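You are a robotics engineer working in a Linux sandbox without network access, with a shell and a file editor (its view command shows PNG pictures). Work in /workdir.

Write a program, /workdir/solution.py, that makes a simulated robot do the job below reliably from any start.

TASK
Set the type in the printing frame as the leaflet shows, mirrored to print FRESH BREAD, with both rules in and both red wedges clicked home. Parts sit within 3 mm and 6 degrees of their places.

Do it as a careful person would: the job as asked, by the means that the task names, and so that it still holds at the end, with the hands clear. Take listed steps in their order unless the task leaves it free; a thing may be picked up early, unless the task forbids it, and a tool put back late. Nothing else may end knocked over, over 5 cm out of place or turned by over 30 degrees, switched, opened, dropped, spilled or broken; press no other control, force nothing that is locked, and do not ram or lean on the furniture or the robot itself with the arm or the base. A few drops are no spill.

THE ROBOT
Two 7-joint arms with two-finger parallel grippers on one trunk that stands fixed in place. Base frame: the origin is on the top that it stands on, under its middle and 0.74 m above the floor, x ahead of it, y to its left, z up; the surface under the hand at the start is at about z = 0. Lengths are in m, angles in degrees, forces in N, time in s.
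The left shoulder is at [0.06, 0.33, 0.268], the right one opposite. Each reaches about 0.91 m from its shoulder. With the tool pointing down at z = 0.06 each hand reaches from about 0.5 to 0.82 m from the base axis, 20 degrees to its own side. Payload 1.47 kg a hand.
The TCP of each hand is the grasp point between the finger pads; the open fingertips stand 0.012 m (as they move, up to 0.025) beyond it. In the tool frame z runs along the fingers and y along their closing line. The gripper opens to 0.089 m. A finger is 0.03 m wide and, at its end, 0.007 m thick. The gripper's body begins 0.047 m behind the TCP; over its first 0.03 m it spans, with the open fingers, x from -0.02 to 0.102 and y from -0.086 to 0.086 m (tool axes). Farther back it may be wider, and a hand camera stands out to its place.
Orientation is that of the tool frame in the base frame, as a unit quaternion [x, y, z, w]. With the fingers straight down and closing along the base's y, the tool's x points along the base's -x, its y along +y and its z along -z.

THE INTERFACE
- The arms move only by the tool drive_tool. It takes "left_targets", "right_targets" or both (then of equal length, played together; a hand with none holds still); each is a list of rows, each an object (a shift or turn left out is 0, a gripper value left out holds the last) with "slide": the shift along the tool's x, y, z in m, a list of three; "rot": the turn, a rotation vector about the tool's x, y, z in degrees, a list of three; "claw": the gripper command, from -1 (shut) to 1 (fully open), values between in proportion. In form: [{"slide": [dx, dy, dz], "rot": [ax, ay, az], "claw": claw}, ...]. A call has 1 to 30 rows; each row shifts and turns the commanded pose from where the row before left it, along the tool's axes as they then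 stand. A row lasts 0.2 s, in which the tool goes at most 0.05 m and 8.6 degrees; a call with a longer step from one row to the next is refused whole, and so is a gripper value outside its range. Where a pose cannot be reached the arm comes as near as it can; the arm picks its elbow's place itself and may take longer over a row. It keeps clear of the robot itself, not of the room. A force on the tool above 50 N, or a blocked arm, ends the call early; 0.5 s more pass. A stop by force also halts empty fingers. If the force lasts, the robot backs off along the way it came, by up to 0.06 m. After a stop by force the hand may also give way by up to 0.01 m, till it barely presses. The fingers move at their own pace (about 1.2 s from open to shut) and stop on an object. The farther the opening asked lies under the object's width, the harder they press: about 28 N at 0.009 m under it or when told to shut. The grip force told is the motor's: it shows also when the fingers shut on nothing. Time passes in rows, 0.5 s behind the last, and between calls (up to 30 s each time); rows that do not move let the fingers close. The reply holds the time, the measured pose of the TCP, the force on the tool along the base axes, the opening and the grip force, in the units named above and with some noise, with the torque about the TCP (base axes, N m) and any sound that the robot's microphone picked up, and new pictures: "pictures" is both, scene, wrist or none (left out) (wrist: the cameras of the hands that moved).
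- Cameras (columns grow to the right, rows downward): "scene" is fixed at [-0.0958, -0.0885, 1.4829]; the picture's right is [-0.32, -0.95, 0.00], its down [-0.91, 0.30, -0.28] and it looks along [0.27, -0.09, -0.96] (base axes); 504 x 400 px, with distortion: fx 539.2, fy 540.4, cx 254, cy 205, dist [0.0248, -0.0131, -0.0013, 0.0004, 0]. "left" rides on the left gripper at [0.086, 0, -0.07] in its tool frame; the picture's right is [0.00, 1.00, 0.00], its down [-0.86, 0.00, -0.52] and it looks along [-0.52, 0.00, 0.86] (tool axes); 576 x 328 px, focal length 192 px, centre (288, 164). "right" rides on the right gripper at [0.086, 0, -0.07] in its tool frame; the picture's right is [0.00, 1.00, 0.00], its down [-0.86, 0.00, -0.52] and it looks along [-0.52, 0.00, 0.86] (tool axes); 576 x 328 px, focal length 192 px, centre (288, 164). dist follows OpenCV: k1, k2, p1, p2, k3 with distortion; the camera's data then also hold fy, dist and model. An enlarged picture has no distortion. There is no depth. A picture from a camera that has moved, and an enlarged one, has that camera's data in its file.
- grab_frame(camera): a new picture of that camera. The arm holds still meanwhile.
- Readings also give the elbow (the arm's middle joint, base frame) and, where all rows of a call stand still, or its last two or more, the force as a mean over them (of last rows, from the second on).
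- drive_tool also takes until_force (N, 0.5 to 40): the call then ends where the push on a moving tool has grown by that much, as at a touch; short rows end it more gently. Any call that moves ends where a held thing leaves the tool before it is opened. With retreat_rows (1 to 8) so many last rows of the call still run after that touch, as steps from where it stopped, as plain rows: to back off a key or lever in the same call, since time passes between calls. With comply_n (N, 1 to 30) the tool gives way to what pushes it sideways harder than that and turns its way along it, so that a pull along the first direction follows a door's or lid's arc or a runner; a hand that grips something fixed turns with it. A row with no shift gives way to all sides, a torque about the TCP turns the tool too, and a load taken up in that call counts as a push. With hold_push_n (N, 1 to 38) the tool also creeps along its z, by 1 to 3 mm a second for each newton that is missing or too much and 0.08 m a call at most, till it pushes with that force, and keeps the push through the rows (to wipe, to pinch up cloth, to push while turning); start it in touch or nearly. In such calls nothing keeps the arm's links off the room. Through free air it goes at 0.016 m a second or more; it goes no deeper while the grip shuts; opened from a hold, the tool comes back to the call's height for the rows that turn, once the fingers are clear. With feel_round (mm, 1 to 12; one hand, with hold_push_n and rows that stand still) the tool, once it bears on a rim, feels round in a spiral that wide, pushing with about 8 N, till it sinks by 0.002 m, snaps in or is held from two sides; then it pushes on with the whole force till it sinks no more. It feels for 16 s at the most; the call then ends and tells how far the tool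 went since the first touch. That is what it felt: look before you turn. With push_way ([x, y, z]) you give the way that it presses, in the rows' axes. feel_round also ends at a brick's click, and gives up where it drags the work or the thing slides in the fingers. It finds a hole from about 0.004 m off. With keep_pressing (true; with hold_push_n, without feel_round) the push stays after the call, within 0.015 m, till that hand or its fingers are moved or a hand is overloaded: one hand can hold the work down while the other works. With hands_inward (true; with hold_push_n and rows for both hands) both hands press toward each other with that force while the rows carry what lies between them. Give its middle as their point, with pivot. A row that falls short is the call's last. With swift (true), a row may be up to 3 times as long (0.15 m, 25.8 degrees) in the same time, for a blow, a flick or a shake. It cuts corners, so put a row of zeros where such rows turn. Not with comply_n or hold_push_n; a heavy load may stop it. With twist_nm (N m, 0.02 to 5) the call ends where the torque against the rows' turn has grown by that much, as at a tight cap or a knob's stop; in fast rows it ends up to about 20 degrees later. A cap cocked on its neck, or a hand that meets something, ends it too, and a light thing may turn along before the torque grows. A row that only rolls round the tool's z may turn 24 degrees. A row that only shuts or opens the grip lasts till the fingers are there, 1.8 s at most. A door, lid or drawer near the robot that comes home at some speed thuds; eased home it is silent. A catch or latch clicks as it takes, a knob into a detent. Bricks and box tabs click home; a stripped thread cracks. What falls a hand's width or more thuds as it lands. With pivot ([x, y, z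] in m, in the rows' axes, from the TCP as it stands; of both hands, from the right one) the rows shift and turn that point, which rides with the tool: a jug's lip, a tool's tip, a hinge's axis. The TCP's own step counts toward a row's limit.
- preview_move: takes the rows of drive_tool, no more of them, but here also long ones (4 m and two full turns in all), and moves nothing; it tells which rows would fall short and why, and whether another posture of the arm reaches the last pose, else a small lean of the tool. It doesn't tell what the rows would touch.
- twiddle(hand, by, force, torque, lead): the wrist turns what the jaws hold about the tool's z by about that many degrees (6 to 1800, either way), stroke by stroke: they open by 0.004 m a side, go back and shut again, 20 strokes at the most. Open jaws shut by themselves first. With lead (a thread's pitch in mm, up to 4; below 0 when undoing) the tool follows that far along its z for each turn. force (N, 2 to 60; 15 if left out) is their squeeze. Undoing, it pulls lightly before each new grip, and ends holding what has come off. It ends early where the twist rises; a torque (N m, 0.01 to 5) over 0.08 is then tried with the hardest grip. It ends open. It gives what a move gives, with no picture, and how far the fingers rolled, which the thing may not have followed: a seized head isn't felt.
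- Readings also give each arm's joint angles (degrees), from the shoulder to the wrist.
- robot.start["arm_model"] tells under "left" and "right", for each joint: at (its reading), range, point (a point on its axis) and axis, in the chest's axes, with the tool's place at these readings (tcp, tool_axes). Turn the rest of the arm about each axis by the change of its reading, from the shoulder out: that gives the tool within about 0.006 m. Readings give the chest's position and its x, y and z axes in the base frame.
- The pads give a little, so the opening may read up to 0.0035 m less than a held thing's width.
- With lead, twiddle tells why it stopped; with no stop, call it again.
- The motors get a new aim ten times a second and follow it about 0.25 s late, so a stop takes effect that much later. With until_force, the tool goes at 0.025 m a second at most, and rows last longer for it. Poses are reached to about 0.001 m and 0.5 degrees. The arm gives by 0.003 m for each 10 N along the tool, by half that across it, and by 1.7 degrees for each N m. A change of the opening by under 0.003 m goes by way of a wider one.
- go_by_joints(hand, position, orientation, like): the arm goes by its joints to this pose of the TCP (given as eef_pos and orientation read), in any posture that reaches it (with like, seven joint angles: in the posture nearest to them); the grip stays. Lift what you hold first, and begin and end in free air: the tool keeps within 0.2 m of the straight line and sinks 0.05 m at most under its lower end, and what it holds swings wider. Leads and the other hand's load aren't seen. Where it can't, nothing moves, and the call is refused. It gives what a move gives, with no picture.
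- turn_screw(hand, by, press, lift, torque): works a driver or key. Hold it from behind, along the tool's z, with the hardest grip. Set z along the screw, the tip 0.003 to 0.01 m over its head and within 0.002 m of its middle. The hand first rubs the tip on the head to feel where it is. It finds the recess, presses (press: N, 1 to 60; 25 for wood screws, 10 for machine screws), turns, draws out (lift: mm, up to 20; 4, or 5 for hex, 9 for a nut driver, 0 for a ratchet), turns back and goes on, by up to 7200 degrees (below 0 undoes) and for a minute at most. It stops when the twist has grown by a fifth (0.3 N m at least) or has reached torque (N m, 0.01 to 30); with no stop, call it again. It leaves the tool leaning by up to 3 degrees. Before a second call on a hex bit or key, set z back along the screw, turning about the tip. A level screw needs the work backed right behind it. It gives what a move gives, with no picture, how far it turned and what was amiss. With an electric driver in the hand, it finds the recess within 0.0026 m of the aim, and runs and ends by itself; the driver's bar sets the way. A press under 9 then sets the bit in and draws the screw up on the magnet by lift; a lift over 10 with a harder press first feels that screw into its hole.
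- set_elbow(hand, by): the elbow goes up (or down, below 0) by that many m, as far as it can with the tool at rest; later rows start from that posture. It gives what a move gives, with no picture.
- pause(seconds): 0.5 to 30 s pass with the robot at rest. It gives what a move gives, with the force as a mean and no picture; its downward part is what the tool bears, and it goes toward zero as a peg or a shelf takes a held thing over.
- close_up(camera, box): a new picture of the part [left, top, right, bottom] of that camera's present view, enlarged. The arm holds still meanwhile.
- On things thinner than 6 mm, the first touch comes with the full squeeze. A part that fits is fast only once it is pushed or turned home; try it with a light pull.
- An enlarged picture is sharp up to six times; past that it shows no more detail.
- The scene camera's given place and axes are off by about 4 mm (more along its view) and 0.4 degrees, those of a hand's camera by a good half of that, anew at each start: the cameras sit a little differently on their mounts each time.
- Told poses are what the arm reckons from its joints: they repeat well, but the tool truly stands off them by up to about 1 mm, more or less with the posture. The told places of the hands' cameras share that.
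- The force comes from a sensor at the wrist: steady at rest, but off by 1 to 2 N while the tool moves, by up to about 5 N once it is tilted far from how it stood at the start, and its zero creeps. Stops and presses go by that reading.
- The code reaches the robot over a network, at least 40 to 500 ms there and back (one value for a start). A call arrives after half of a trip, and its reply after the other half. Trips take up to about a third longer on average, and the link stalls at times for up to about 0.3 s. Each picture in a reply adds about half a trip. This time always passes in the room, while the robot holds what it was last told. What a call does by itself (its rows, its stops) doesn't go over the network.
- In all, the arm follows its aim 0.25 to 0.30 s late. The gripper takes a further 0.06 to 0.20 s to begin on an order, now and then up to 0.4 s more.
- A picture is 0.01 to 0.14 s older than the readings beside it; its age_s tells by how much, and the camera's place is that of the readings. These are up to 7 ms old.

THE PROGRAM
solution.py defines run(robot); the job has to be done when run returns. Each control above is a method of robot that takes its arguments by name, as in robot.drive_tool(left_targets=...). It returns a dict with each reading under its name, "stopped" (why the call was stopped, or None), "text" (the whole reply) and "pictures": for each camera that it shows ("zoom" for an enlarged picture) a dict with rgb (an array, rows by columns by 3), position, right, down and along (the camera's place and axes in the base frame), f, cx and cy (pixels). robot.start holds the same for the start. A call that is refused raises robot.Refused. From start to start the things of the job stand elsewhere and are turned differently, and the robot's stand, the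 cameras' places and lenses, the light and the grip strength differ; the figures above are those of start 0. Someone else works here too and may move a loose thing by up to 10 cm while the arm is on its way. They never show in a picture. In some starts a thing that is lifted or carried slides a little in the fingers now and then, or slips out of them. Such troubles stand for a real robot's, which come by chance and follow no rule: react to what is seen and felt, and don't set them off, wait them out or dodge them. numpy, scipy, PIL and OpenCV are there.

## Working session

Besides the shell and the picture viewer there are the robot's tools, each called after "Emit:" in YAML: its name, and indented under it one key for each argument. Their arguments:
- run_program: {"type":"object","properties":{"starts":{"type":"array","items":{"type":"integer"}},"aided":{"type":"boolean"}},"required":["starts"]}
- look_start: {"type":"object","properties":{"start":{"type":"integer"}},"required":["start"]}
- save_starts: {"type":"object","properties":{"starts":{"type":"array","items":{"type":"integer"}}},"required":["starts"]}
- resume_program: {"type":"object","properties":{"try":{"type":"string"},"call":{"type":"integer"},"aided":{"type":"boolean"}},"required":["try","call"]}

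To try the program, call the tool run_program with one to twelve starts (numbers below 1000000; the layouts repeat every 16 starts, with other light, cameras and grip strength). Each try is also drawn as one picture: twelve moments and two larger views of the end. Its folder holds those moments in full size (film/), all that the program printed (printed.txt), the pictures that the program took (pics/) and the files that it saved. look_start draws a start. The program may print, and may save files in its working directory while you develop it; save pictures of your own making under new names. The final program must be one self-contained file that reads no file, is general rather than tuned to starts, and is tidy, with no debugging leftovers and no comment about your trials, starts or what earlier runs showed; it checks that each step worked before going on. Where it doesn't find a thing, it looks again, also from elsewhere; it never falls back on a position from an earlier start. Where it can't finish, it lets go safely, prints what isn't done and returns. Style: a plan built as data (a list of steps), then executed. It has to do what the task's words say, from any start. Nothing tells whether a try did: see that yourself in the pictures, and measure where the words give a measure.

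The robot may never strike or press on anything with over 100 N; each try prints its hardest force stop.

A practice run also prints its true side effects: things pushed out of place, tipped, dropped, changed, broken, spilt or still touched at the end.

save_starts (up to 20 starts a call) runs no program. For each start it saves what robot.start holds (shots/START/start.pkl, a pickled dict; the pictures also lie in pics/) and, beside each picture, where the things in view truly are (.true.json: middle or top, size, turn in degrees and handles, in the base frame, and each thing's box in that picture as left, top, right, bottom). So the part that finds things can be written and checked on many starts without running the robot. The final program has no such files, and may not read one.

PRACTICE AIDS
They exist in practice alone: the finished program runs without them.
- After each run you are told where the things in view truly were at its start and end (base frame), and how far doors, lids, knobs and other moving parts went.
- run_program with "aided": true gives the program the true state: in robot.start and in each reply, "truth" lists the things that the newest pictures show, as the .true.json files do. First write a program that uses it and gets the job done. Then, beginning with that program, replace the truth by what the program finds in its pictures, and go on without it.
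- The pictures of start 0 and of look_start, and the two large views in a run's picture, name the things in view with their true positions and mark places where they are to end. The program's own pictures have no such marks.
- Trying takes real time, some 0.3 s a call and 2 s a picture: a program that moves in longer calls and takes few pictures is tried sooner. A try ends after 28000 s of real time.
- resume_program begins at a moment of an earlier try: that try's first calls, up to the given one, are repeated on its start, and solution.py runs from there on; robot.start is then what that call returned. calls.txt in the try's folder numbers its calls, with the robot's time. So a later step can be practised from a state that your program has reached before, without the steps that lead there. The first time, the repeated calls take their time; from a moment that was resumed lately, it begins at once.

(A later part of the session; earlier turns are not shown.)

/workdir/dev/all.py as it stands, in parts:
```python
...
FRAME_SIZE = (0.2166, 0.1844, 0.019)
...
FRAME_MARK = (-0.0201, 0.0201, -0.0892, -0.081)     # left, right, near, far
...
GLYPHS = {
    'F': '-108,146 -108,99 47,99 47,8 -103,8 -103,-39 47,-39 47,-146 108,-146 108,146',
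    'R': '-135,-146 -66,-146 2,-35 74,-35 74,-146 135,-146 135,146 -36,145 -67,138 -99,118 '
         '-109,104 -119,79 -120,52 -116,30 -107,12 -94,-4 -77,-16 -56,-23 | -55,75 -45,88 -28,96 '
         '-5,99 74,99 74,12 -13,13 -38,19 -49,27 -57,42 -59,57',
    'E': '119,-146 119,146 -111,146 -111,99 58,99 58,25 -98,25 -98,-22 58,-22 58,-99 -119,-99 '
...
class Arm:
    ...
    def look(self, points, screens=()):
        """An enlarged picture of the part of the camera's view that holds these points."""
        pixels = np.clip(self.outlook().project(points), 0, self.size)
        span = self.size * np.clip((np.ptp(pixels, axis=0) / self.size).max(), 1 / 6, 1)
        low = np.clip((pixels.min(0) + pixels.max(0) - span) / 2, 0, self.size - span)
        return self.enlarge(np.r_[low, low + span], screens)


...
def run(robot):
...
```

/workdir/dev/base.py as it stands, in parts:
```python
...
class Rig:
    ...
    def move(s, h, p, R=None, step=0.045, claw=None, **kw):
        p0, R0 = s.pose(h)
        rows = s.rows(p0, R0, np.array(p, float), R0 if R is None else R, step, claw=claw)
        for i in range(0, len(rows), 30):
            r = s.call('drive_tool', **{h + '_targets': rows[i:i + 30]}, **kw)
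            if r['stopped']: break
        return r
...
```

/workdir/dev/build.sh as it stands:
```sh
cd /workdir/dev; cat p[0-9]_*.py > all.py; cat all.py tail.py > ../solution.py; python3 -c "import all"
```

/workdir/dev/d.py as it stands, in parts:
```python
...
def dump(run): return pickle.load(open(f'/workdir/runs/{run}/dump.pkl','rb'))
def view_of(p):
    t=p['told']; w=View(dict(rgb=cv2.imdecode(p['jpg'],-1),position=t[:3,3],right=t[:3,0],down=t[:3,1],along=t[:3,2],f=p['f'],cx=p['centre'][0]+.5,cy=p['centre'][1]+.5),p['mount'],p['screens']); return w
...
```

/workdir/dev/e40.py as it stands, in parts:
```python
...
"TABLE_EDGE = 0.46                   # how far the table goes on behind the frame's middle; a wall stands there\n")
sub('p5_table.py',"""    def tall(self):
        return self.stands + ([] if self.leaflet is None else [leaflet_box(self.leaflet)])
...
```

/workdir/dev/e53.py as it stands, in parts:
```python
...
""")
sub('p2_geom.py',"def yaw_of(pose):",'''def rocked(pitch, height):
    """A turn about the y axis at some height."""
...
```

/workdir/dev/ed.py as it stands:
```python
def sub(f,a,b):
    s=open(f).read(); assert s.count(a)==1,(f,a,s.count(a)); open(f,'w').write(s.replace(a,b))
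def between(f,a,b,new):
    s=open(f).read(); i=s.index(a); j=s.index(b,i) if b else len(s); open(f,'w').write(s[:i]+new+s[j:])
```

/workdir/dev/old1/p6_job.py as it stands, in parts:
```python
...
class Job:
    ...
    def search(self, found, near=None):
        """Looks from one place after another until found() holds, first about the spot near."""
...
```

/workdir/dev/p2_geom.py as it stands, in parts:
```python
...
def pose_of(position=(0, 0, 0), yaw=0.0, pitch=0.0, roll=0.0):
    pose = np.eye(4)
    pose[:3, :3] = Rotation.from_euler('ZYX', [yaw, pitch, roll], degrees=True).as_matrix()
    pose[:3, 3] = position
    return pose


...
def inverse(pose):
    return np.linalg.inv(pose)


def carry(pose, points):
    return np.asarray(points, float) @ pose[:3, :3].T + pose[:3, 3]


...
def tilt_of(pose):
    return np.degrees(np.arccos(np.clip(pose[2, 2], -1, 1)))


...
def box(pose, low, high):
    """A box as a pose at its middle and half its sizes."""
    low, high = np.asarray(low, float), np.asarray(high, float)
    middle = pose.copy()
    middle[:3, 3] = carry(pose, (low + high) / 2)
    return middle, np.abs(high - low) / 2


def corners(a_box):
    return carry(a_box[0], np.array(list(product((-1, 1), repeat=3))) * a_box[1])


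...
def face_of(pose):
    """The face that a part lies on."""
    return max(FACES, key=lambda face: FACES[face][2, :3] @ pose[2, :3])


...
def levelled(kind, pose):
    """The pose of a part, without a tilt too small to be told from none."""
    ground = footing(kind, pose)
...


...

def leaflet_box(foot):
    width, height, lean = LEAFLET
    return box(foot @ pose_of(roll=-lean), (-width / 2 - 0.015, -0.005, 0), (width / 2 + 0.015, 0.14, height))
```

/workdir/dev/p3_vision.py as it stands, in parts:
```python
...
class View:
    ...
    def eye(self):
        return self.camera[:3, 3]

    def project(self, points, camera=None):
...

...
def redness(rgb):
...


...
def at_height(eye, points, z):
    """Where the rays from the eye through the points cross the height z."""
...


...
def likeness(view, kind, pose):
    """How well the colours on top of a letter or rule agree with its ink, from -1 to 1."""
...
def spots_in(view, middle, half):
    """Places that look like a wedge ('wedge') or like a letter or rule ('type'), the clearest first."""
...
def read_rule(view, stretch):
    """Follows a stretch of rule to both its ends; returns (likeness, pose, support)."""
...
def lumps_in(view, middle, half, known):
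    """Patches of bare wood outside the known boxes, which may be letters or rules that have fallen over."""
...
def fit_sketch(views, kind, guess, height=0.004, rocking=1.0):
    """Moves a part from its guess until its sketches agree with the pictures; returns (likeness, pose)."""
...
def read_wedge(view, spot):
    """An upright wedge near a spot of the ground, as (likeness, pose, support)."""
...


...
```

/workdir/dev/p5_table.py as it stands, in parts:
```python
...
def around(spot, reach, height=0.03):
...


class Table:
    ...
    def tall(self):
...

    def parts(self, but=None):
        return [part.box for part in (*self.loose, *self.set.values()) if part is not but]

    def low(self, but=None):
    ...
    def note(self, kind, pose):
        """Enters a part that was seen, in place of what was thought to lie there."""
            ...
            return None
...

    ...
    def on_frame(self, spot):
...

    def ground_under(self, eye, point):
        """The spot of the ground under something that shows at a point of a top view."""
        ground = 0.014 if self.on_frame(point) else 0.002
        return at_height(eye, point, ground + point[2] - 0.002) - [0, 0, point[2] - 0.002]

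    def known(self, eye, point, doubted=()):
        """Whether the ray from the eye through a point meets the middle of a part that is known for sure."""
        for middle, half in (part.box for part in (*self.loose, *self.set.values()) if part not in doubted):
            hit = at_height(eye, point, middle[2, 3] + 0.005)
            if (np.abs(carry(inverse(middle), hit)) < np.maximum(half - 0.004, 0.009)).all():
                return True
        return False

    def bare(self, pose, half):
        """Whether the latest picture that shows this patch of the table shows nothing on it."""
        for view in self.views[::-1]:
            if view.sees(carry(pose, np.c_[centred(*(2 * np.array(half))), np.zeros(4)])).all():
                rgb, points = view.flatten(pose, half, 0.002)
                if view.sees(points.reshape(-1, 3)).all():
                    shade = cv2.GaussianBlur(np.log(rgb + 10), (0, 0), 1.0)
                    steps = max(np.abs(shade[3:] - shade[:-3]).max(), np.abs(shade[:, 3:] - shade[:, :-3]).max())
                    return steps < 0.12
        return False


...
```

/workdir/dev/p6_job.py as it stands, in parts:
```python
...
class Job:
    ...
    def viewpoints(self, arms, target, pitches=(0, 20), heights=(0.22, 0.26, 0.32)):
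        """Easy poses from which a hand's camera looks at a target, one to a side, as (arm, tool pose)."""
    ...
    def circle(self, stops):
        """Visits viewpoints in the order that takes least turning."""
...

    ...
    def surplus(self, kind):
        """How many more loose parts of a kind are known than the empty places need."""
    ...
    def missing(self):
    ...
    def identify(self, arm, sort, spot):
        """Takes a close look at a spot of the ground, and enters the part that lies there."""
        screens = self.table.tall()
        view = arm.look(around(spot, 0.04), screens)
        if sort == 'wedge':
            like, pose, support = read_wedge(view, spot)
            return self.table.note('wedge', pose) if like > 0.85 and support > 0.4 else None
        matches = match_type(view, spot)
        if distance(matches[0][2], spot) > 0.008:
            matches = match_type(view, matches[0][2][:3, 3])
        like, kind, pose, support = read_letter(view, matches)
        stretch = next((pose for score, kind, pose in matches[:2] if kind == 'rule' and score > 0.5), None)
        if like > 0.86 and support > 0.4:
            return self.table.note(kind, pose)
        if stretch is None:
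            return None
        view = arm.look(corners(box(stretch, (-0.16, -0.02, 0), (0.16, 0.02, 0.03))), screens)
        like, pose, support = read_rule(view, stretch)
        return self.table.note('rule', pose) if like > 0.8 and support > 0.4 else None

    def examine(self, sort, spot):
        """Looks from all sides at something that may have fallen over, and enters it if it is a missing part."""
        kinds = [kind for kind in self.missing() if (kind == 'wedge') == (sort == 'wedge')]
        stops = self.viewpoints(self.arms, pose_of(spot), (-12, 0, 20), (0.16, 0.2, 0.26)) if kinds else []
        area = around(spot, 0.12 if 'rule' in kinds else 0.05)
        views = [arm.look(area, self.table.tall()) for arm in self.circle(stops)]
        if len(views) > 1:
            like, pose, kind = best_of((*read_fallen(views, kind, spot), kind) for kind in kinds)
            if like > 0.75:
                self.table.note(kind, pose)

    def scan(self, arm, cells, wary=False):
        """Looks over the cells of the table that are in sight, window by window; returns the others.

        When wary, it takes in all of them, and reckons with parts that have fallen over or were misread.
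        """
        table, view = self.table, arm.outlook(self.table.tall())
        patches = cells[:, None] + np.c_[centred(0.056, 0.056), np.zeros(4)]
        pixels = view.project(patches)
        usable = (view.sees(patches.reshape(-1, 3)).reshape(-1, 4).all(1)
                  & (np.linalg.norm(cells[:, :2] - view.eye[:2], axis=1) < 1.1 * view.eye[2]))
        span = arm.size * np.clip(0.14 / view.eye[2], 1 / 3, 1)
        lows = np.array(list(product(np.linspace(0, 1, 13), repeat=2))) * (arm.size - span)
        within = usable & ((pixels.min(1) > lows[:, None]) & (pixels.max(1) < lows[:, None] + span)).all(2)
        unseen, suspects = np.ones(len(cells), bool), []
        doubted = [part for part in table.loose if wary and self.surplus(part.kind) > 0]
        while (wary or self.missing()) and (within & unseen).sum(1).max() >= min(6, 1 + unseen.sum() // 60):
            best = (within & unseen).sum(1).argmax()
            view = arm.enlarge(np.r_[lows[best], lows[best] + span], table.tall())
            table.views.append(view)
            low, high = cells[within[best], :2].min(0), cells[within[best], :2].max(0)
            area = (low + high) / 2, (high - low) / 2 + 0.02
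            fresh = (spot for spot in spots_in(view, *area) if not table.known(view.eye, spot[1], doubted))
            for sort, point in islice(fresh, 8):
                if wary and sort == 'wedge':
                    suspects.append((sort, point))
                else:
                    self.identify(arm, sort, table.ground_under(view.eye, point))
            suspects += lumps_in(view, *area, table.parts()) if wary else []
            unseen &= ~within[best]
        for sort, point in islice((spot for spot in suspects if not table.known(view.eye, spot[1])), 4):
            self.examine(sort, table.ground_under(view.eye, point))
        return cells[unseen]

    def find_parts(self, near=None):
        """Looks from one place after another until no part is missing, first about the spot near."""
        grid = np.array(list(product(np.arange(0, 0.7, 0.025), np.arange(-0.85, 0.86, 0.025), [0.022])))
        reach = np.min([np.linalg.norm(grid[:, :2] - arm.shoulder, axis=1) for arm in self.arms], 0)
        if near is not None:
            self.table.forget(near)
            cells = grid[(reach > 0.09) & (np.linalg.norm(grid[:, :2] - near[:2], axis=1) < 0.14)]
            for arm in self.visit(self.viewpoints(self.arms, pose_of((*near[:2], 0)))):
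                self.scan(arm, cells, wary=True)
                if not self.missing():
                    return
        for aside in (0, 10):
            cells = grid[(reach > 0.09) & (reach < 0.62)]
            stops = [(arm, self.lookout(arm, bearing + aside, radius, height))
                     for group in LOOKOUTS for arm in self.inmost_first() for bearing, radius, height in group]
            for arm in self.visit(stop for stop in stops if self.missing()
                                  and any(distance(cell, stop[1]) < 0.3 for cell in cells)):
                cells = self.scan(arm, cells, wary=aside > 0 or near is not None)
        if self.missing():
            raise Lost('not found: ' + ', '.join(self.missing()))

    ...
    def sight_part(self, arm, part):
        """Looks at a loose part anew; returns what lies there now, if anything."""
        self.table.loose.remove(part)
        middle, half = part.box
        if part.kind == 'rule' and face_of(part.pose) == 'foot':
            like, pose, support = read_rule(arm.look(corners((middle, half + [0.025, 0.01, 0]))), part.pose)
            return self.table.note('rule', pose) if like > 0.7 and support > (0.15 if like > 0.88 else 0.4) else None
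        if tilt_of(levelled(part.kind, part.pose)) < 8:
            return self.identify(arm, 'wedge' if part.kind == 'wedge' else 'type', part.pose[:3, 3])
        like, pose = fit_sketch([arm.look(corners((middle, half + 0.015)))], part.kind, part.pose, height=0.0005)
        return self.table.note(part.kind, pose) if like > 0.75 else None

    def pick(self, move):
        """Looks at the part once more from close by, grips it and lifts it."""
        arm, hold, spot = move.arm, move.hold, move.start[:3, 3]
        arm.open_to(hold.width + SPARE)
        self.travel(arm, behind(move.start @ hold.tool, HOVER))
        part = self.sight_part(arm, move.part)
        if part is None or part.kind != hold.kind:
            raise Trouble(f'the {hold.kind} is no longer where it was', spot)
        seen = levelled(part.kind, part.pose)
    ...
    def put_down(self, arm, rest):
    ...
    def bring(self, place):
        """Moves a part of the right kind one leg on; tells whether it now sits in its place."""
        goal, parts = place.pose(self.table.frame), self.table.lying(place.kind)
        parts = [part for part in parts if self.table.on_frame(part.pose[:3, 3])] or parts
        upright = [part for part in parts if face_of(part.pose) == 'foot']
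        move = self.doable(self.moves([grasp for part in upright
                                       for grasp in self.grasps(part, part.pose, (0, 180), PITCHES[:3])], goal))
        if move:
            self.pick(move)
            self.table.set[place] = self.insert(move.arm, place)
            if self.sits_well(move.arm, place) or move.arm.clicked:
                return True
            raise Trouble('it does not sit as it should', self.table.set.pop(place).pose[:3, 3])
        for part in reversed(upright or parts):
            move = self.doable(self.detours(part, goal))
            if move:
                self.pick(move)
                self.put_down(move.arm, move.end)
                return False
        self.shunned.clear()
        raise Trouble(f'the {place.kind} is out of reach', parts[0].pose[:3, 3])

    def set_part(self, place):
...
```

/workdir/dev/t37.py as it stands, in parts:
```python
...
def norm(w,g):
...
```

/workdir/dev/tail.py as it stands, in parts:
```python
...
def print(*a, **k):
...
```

View /tmp/a.png

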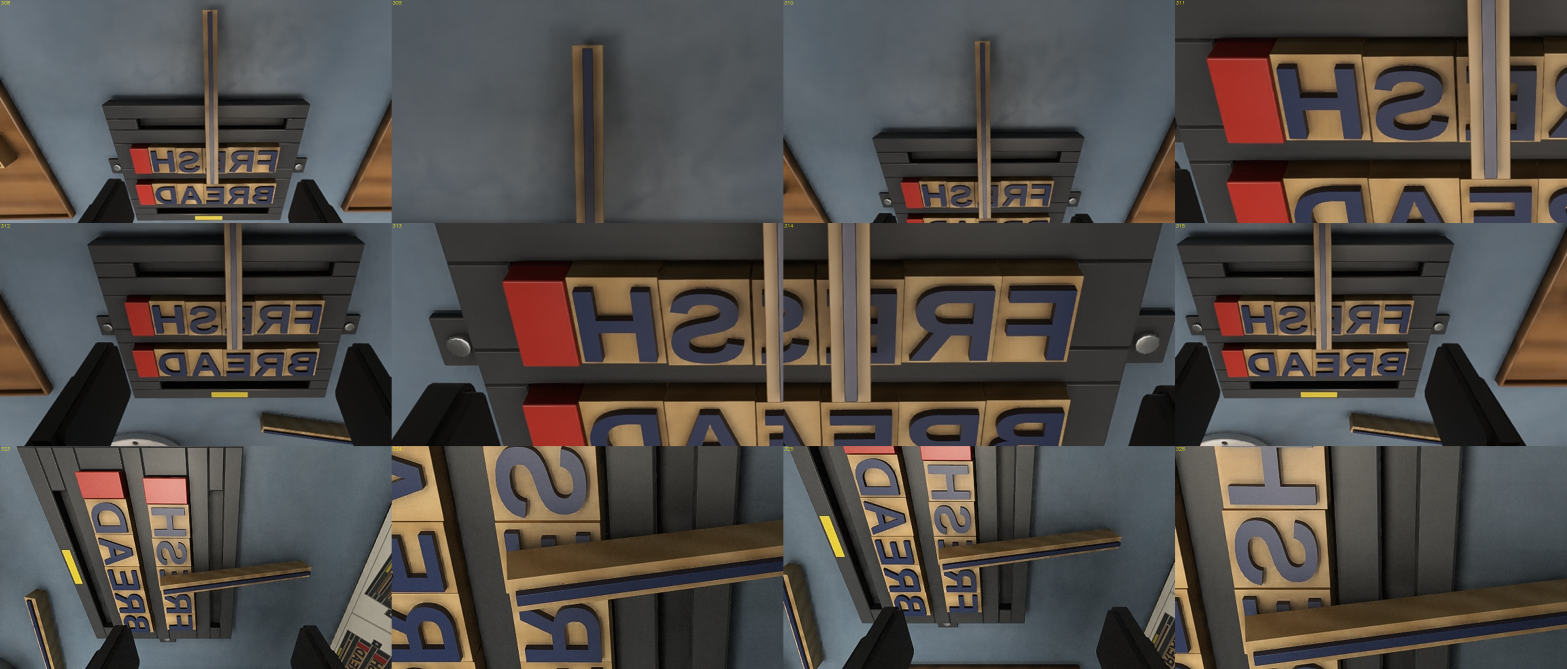

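```bash
cd /workdir/dev; grep -h "until_force': \(20\|35\)" ../runs/02[1-5]_*/log.txt | cut -c1-170; grep -h "heard: snap" ../runs/02[1-5]_*/log.txt | sed 's/<.*//; s/drive [0-9]*//' | sort | uniq -c; cat > e54.py <<'E'
from ed import *
f='p5_table.py'
sub(f,'''    def parts(self, but=None):
        return [part.box for part in (*self.loose, *self.set.values()) if part is not but]
''','''    def parts(self, but=()):
        return [part for part in (*self.loose, *self.set.values()) if part not in but]

    def screens(self):
        """What a look for a loose part has to leave out."""
        return self.tall() + [part.box for part in self.parts() if part.kind == 'wedge']
''')
print(open(f).read().count('parts('))
E
grep -n "parts(" p[5-7]*.py tail.py | grep -v find_parts
```

```text
    drive 20 {'until_force': 20} <0.3368 -0.1186 0.0478 y91.1 t178.7> F [-3.3, -1.2, 1.2] w 0.0359 row 11 (left hand): TOUCH ['heard: snap']
    drive 21 {'until_force': 20} <0.3361 0.0793 0.0486 y91.3 t177.5> F [-0.8, -0.8, -0.5] w 0.036 row 10 (left hand): TOUCH ['heard: snap']
    drive 21 {'until_force': 20} <0.2825 0.0869 0.0467 y-90.3 t179.5> F [-1.5, -4.1, 1.7] w 0.036 row 11 (right hand): TOUCH ['heard: snap']
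    drive 20 {'until_force': 20} <0.2870 0.0327 0.0464 y-90.0 t179.2> F [-0.9, -3.7, 1.4] w 0.0359 row 10 (right hand): TOUCH ['heard: snap']
      4      {'until_force': 20} 
     75      {'until_force': 4} 
p5_table.py:61:    def parts(self, but=None):
p5_table.py:65:        return self.parts(but) + [self.top] + ([] if self.frame is None else [frame_box(self.frame)])
p6_job.py:310:            suspects += lumps_in(view, *area, table.parts()) if wary else []
p6_job.py:509:        others = self.table.parts() + ([part_box(arm.load.kind, arm.tool @ arm.load.pose)] if arm.load else [])
p6_job.py:585:                                      others=self.table.parts(part) + [frame_box(frame)])
```

```bash
cd /workdir/dev; cat > e54.py <<'E'
from ed import *
f='p5_table.py'
sub(f,'''    def parts(self, but=None):
        return [part.box for part in (*self.loose, *self.set.values()) if part is not but]
''','''    def others(self, *but):
        return [part for part in (*self.loose, *self.set.values()) if part not in but]

    def parts(self, *but):
        return [part.box for part in self.others(*but)]

    def screens(self):
        """What a look for a loose part leaves out: the tall things, and wedges that might be taken for it."""
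        return self.tall() + [part.box for part in self.others() if part.kind == 'wedge']
''')
between(f,"    def known(self","    def bare(self",'''    def known(self, eye, sort, point, doubted):
        """Whether what shows at a point of a top view is the middle of a part that is known for sure."""
        for middle, half in (part.box for part in self.others(*doubted) if sort != 'wedge' or part.kind == sort):
            hit = at_height(eye, point, middle[2, 3] + 0.005)
            if (np.abs(carry(inverse(middle), hit)) < np.maximum(half - 0.004, 0.009)).all():
                return True
        return False

''')
sub('p2_geom.py',"def leaflet_box(foot):",'''def mark_box(frame):
    left, right, near, far = FRAME_MARK
    return box(frame, (left, near, 0), (right, far, FRAME_SIZE[2]))


def leaflet_box(foot):''')
f='p6_job.py'
sub(f,"""        screens = self.table.tall()
        view = arm.look(around(spot, 0.04), screens)""","""        screens = self.table.screens()
        view = arm.look(around(spot, 0.04), screens)""")
between(f,"    def examine(self","        stops = self.viewpoints(self.arms, pose_of(spot)",'''    def examine(self, sort, spot):
        """Looks from all sides at something that may have fallen over, and enters it if it is a missing part."""
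        kinds = [kind for kind in self.missing() if (kind == 'wedge') == (sort == 'wedge')]
''')
sub(f,"views = [arm.look(area, self.table.tall()) for arm in self.circle(stops)]","views = [arm.look(area, self.table.screens()) for arm in self.circle(stops)]")
sub(f,"    def scan(self, arm, cells, wary=False):",'''    def doubts(self, view):
        """The known parts that may have been misread, or that something seems to lie on."""
        return ([part for part in self.table.loose if self.surplus(part.kind) > 0]
                + [part for part in self.table.set.values()
                   if part.kind in GLYPHS and likeness(view, part.kind, part.pose) < 0.55])

    def scan(self, arm, cells, wary=False):''')
sub(f,"""        doubted = [part for part in table.loose if wary and self.surplus(part.kind) > 0]
""","")
sub(f,"""            fresh = (spot for spot in spots_in(view, *area) if not table.known(view.eye, spot[1], doubted))
""","""            doubted = self.doubts(view) if wary else []
            fresh = (spot for spot in spots_in(view, *area) if not table.known(view.eye, *spot, doubted))
""")
sub(f,"lumps_in(view, *area, table.parts()) if wary else []","lumps_in(view, *area, table.parts(*doubted) + [mark_box(table.frame)]) if wary else []")
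sub(f,"""        for sort, point in islice((spot for spot in suspects if not table.known(view.eye, spot[1])), 4):
""","""        unknown = (spot for spot in suspects if not table.known(view.eye, *spot, table.set.values()))
        for sort, point in islice(unknown, 4):
""")
sub(f,"""                self.scan(arm, cells, wary=True)
                if not self.missing():
                    return
""","""                self.scan(arm, cells, wary=True)
                if not self.missing():
                    return
            self.examine('type', self.table.ground(near))
""")
sub('p5_table.py','''    def ground_under(self, eye, point):
        """The spot of the ground under something that shows at a point of a top view."""
        ground = 0.014 if self.on_frame(point) else 0.002
        return at_height(eye, point, ground + point[2] - 0.002) - [0, 0, point[2] - 0.002]
''','''    def ground(self, spot):
        return np.r_[spot[:2], 0.014 if self.on_frame(spot) else 0.002]

    def ground_under(self, eye, point):
        """The spot of the ground under something that shows at a point of a top view."""
        return at_height(eye, point, self.ground(point)[2] + point[2] - 0.002) - [0, 0, point[2] - 0.002]
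''')
between(f,"        if part.kind == 'rule' and face_of(part.pose) == 'foot':","    def pick(self","""        if part.kind == 'rule' and face_of(part.pose) == 'foot':
            like, pose, support = read_rule(arm.look(corners((middle, half + [0.025, 0.01, 0]))), part.pose)
            return self.table.note('rule', pose) if like > 0.7 and support > (0.15 if like > 0.88 else 0.4) else None
        if tilt_of(levelled(part.kind, part.pose)) > 8:
            view = arm.look(corners((middle, half + 0.015)), self.table.screens())
            like, pose = fit_sketch([view], part.kind, part.pose, height=0.0005)
            if like > 0.75 or part.kind not in GLYPHS:
                return self.table.note(part.kind, pose) if like > 0.75 else None
        return self.identify(arm, 'wedge' if part.kind == 'wedge' else 'type', part.pose[:3, 3])

""")
sub(f,"parts = [part for part in parts if self.table.on_frame(part.pose[:3, 3])] or parts","parts = [part for part in parts if any(map(self.table.on_frame, corners(part.box)))] or parts")
sub(f,"""                self.put_down(move.arm, move.end)
                return False
""","""                self.put_down(move.arm, move.end)
                if part.kind == 'wedge':    # which way up it lies shows only from several sides
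                    self.find_parts(move.end[:3, 3])
                return False
""")
E
python3 e54.py; sh build.sh; cat > t57.py <<'E'
# all wedge identifications in recent runs, with the new contrast
from d import *
import glob,re
from multiprocessing import Pool
def one(run):
    D=dump(run); out=[]
    L=[l for l in open(f'/workdir/runs/{run}/log.txt') if '< identify' in l and 'wedge, [' in l]
    pics=[p for p in D['pics'] if p['who'][1]=='identify']
    # pair by projection of the spot
    for l in L:
        spot=np.array(l.split('[')[1].split(']')[0].split(),float)
        m=re.search(r'Part\(wedge <(\S+) (\S+) (\S+) y(\S+)',l)
        out.append((spot,None if not m else np.array(m.groups(),float)))
    res=[]
    for p in pics:
        w=view_of(p); c=np.array(w.rgb.shape[1::-1])/2
        r=redness(w.rgb[int(c[1])-25:int(c[1])+25,int(c[0])-25:int(c[0])+25])
        if (r>0.4).mean()<0.2: continue
        near=[o for o in out if np.linalg.norm(w.project(o[0]+[0,0,0.015])-c)<70]
        if not near: continue
        spot=near[0][0].copy(); spot[2]=0.002
        like,pose,s=read_wedge(w,spot)
        ref=[o[1] for o in near if o[1] is not None]
        res.append('%s z%.2f like %.2f sup %.2f d %s'%(run[-8:],w.eye[2],like,s,'%.1f'%(1000*min(np.linalg.norm(r[:2]-pose[:2,3]) for r in ref)) if ref else 'none'))
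    return res
with Pool(2) as P:
    for r in P.imap(one,[f.split('/')[3] for f in sorted(glob.glob('/workdir/runs/02[45]_*/dump.pkl'))]): print('; '.join(r))
E
OMP_NUM_THREADS=1 python3 t57.py
```

```text
start136 z0.41 like 0.99 sup 1.00 d 1.1; start136 z0.41 like 1.00 sup 0.79 d 0.2; start136 z0.16 like 1.00 sup 1.00 d 0.2; start136 z0.15 like 1.00 sup 1.00 d 0.2
start144 z0.42 like 0.99 sup 0.96 d 1.0; start144 z0.16 like 1.00 sup 1.00 d 0.3; start144 z0.16 like 1.00 sup 1.00 d 0.3; start144 z0.16 like 1.00 sup 1.00 d 0.2; start144 z0.14 like 1.00 sup 1.00 d 0.2
start145 z0.41 like 1.00 sup 1.00 d 0.4; start145 z0.41 like 0.99 sup 1.00 d 1.0; start145 z0.15 like 0.99 sup 1.00 d 0.2; start145 z0.15 like 1.00 sup 1.00 d 0.2
start146 z0.42 like 0.98 sup 1.00 d 1.5; start146 z0.42 like 0.99 sup 0.95 d 0.3; start146 z0.16 like 1.00 sup 1.00 d 0.2; start146 z0.17 like 0.99 sup 1.00 d 0.1
start147 z0.41 like 1.00 sup 0.93 d 0.9; start147 z0.41 like 0.99 sup 0.76 d 0.8; start147 z0.13 like 1.00 sup 1.00 d 0.3; start147 z0.14 like 1.00 sup 1.00 d 0.2; start147 z0.15 like 1.00 sup 1.00 d 0.1
start152 z0.41 like 0.98 sup 0.98 d 0.1; start152 z0.41 like 0.99 sup 1.00 d 1.1; start152 z0.16 like 0.99 sup 0.96 d 0.3; start152 z0.15 like 0.99 sup 1.00 d 0.0
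start157 z0.41 like 0.99 sup 0.95 d 1.6; start157 z0.41 like 0.97 sup 1.00 d 0.4; start157 z0.16 like 0.99 sup 0.70 d 0.3; start157 z0.14 like 1.00 sup 1.00 d 0.2
start159 z0.41 like 0.97 sup 0.47 d 1.6; start159 z0.41 like 0.97 sup 0.47 d 1.7; start159 z0.41 like 0.99 sup 0.63 d 0.9; start159 z0.41 like 1.00 sup 0.90 d 1.0; start159 z0.16 like 1.00 sup 1.00 d 0.2; start159 z0.16 like 0.99 sup 0.98 d 0.3
start160 z0.41 like 0.99 sup 0.97 d 0.2; start160 z0.41 like 0.99 sup 1.00 d 1.4; start160 z0.15 like 1.00 sup 1.00 d 0.3; start160 z0.15 like 1.00 sup 1.00 d 0.2; start160 z0.15 like 1.00 sup 1.00 d 0.1; start160 z0.13 like 1.00 sup 1.00 d 0.2
start161 z0.41 like 1.00 sup 1.00 d 0.7; start161 z0.41 like 0.99 sup 1.00 d 0.4; start161 z0.15 like 0.99 sup 1.00 d 0.2; start161 z0.15 like 1.00 sup 1.00 d 0.3
start162 z0.41 like 0.98 sup 1.00 d 1.4; start162 z0.41 like 0.99 sup 0.95 d 0.3; start162 z0.41 like 0.99 sup 0.91 d 0.5; start162 z0.41 like 0.99 sup 0.95 d 0.7; start162 z0.13 like 1.00 sup 1.00 d 0.2; start162 z0.16 like 0.99 sup 1.00 d 0.1
start163 z0.41 like 0.99 sup 0.93 d 0.9; start163 z0.41 like 0.98 sup 0.57 d 0.3; start163 z0.13 like 0.99 sup 0.93 d 0.2; start163 z0.13 like 1.00 sup 1.00 d 0.2; start163 z0.15 like 1.00 sup 1.00 d 0.1
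start164 z0.41 like 0.99 sup 1.00 d 0.9; start164 z0.41 like 1.00 sup 1.00 d 0.5; start164 z0.41 like 1.00 sup 0.57 d 2.3; start164 z0.16 like 1.00 sup 1.00 d 0.1; start164 z0.16 like 1.00 sup 1.00 d 0.2; start164 z0.16 like 1.00 sup 1.00 d 0.1
start165 z0.41 like 0.98 sup 1.00 d 1.5; start165 z0.41 like 0.99 sup 1.00 d 1.4; start165 z0.16 like 0.99 sup 1.00 d 0.2; start165 z0.16 like 1.00 sup 1.00 d 0.2; start165 z0.14 like 1.00 sup 1.00 d 0.2
start166 z0.41 like 1.00 sup 0.52 d 0.4; start166 z0.41 like 1.00 sup 1.00 d 0.9; start166 z0.15 like 1.00 sup 1.00 d 0.1; start166 z0.15 like 0.99 sup 0.85 d 0.2
start167 z0.41 like 1.00 sup 1.00 d 0.5; start167 z0.41 like 1.00 sup 1.00 d 0.5; start167 z0.16 like 1.00 sup 1.00 d 0.2; start167 z0.16 like 1.00 sup 1.00 d 0.3
start169 z0.41 like 1.00 sup 0.57 d 0.9; start169 z0.41 like 0.99 sup 1.00 d 0.5; start169 z0.15 like 1.00 sup 0.85 d 0.2; start169 z0.15 like 1.00 sup 1.00 d 0.2
start170 z0.42 like 0.99 sup 1.00 d 1.1; start170 z0.41 like 0.98 sup 0.95 d 1.4; start170 z0.16 like 0.99 sup 1.00 d 0.2; start170 z0.16 like 0.99 sup 1.00 d 0.1
start171 z0.42 like 1.00 sup 1.00 d 0.1; start171 z0.41 like 0.98 sup 0.47 d 0.7; start171 z0.41 like 0.98 sup 0.29 d 1.3; start171 z0.16 like 0.99 sup 0.50 d 0.6; start171 z0.16 like 0.99 sup 0.50 d 0.4; start171 z0.16 like 0.99 sup 1.00 d 0.3
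start175 z0.41 like 0.99 sup 1.00 d 0.8; start175 z0.41 like 1.00 sup 1.00 d 1.1; start175 z0.41 like 1.00 sup 1.00 d 1.2; start175 z0.15 like 1.00 sup 1.00 d 0.1; start175 z0.15 like 1.00 sup 1.00 d 0.2
```

```bash
cd /workdir/dev; ls; wc -l p*.py all.py; cat mk.sh; cat build.sh
```

```text
all.py
base.py
build.sh
d.py
drop.py
e1.py
e2.py
e3.py
e4.py
e40.py
e41.py
e5.py
e50.py
e51.py
e52.py
e53.py
e54.py
e6.py
e7.py
e8.py
e9.py
ed.py
ed1.py
ed2.py
fallen.py
g1.py
mk.sh
mkglyph.py
old1
old2
old3
old4
old5
p0_head.py
p1_glyphs.py
p2_geom.py
p3_vision.py
p4_arm.py
p5_table.py
p6_job.py
p7_plan.py
res.py
t1.py
t10.py
t11.py
t12.py
t13.py
t14.py
t15.py
t2.py
t20.py
t21.py
t22.py
t23.py
t24.py
t25.py
t26.py
t27.py
t28.py
t29.py
t3.py
t30.py
t31.py
t32.py
t33.py
t34.py
t35.py
t36.py
t37.py
t38.py
t39.py
t4.py
t40.py
t41.py
t42.py
t43.py
t44.py
t45.py
t5.py
t50.py
t51.py
t52.py
t53.py
t54.py
t55.py
t56.py
t57.py
t6.py
t7.py
t8.py
t9.py
tail.py
top.py
v.py
    42 p0_head.py
    36 p1_glyphs.py
   204 p2_geom.py
   554 p3_vision.py
   161 p4_arm.py
   130 p5_table.py
   660 p6_job.py
    52 p7_plan.py
  1839 all.py
  3678 total
# usage: sh mk.sh "python assignments"
cd /workdir/dev; sh build.sh; { echo; echo "$1"; cat top.py; } >> ../solution.py
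cd /workdir/dev; cat p[0-9]_*.py > all.py; cat all.py tail.py > ../solution.py; python3 -c "import all"
```

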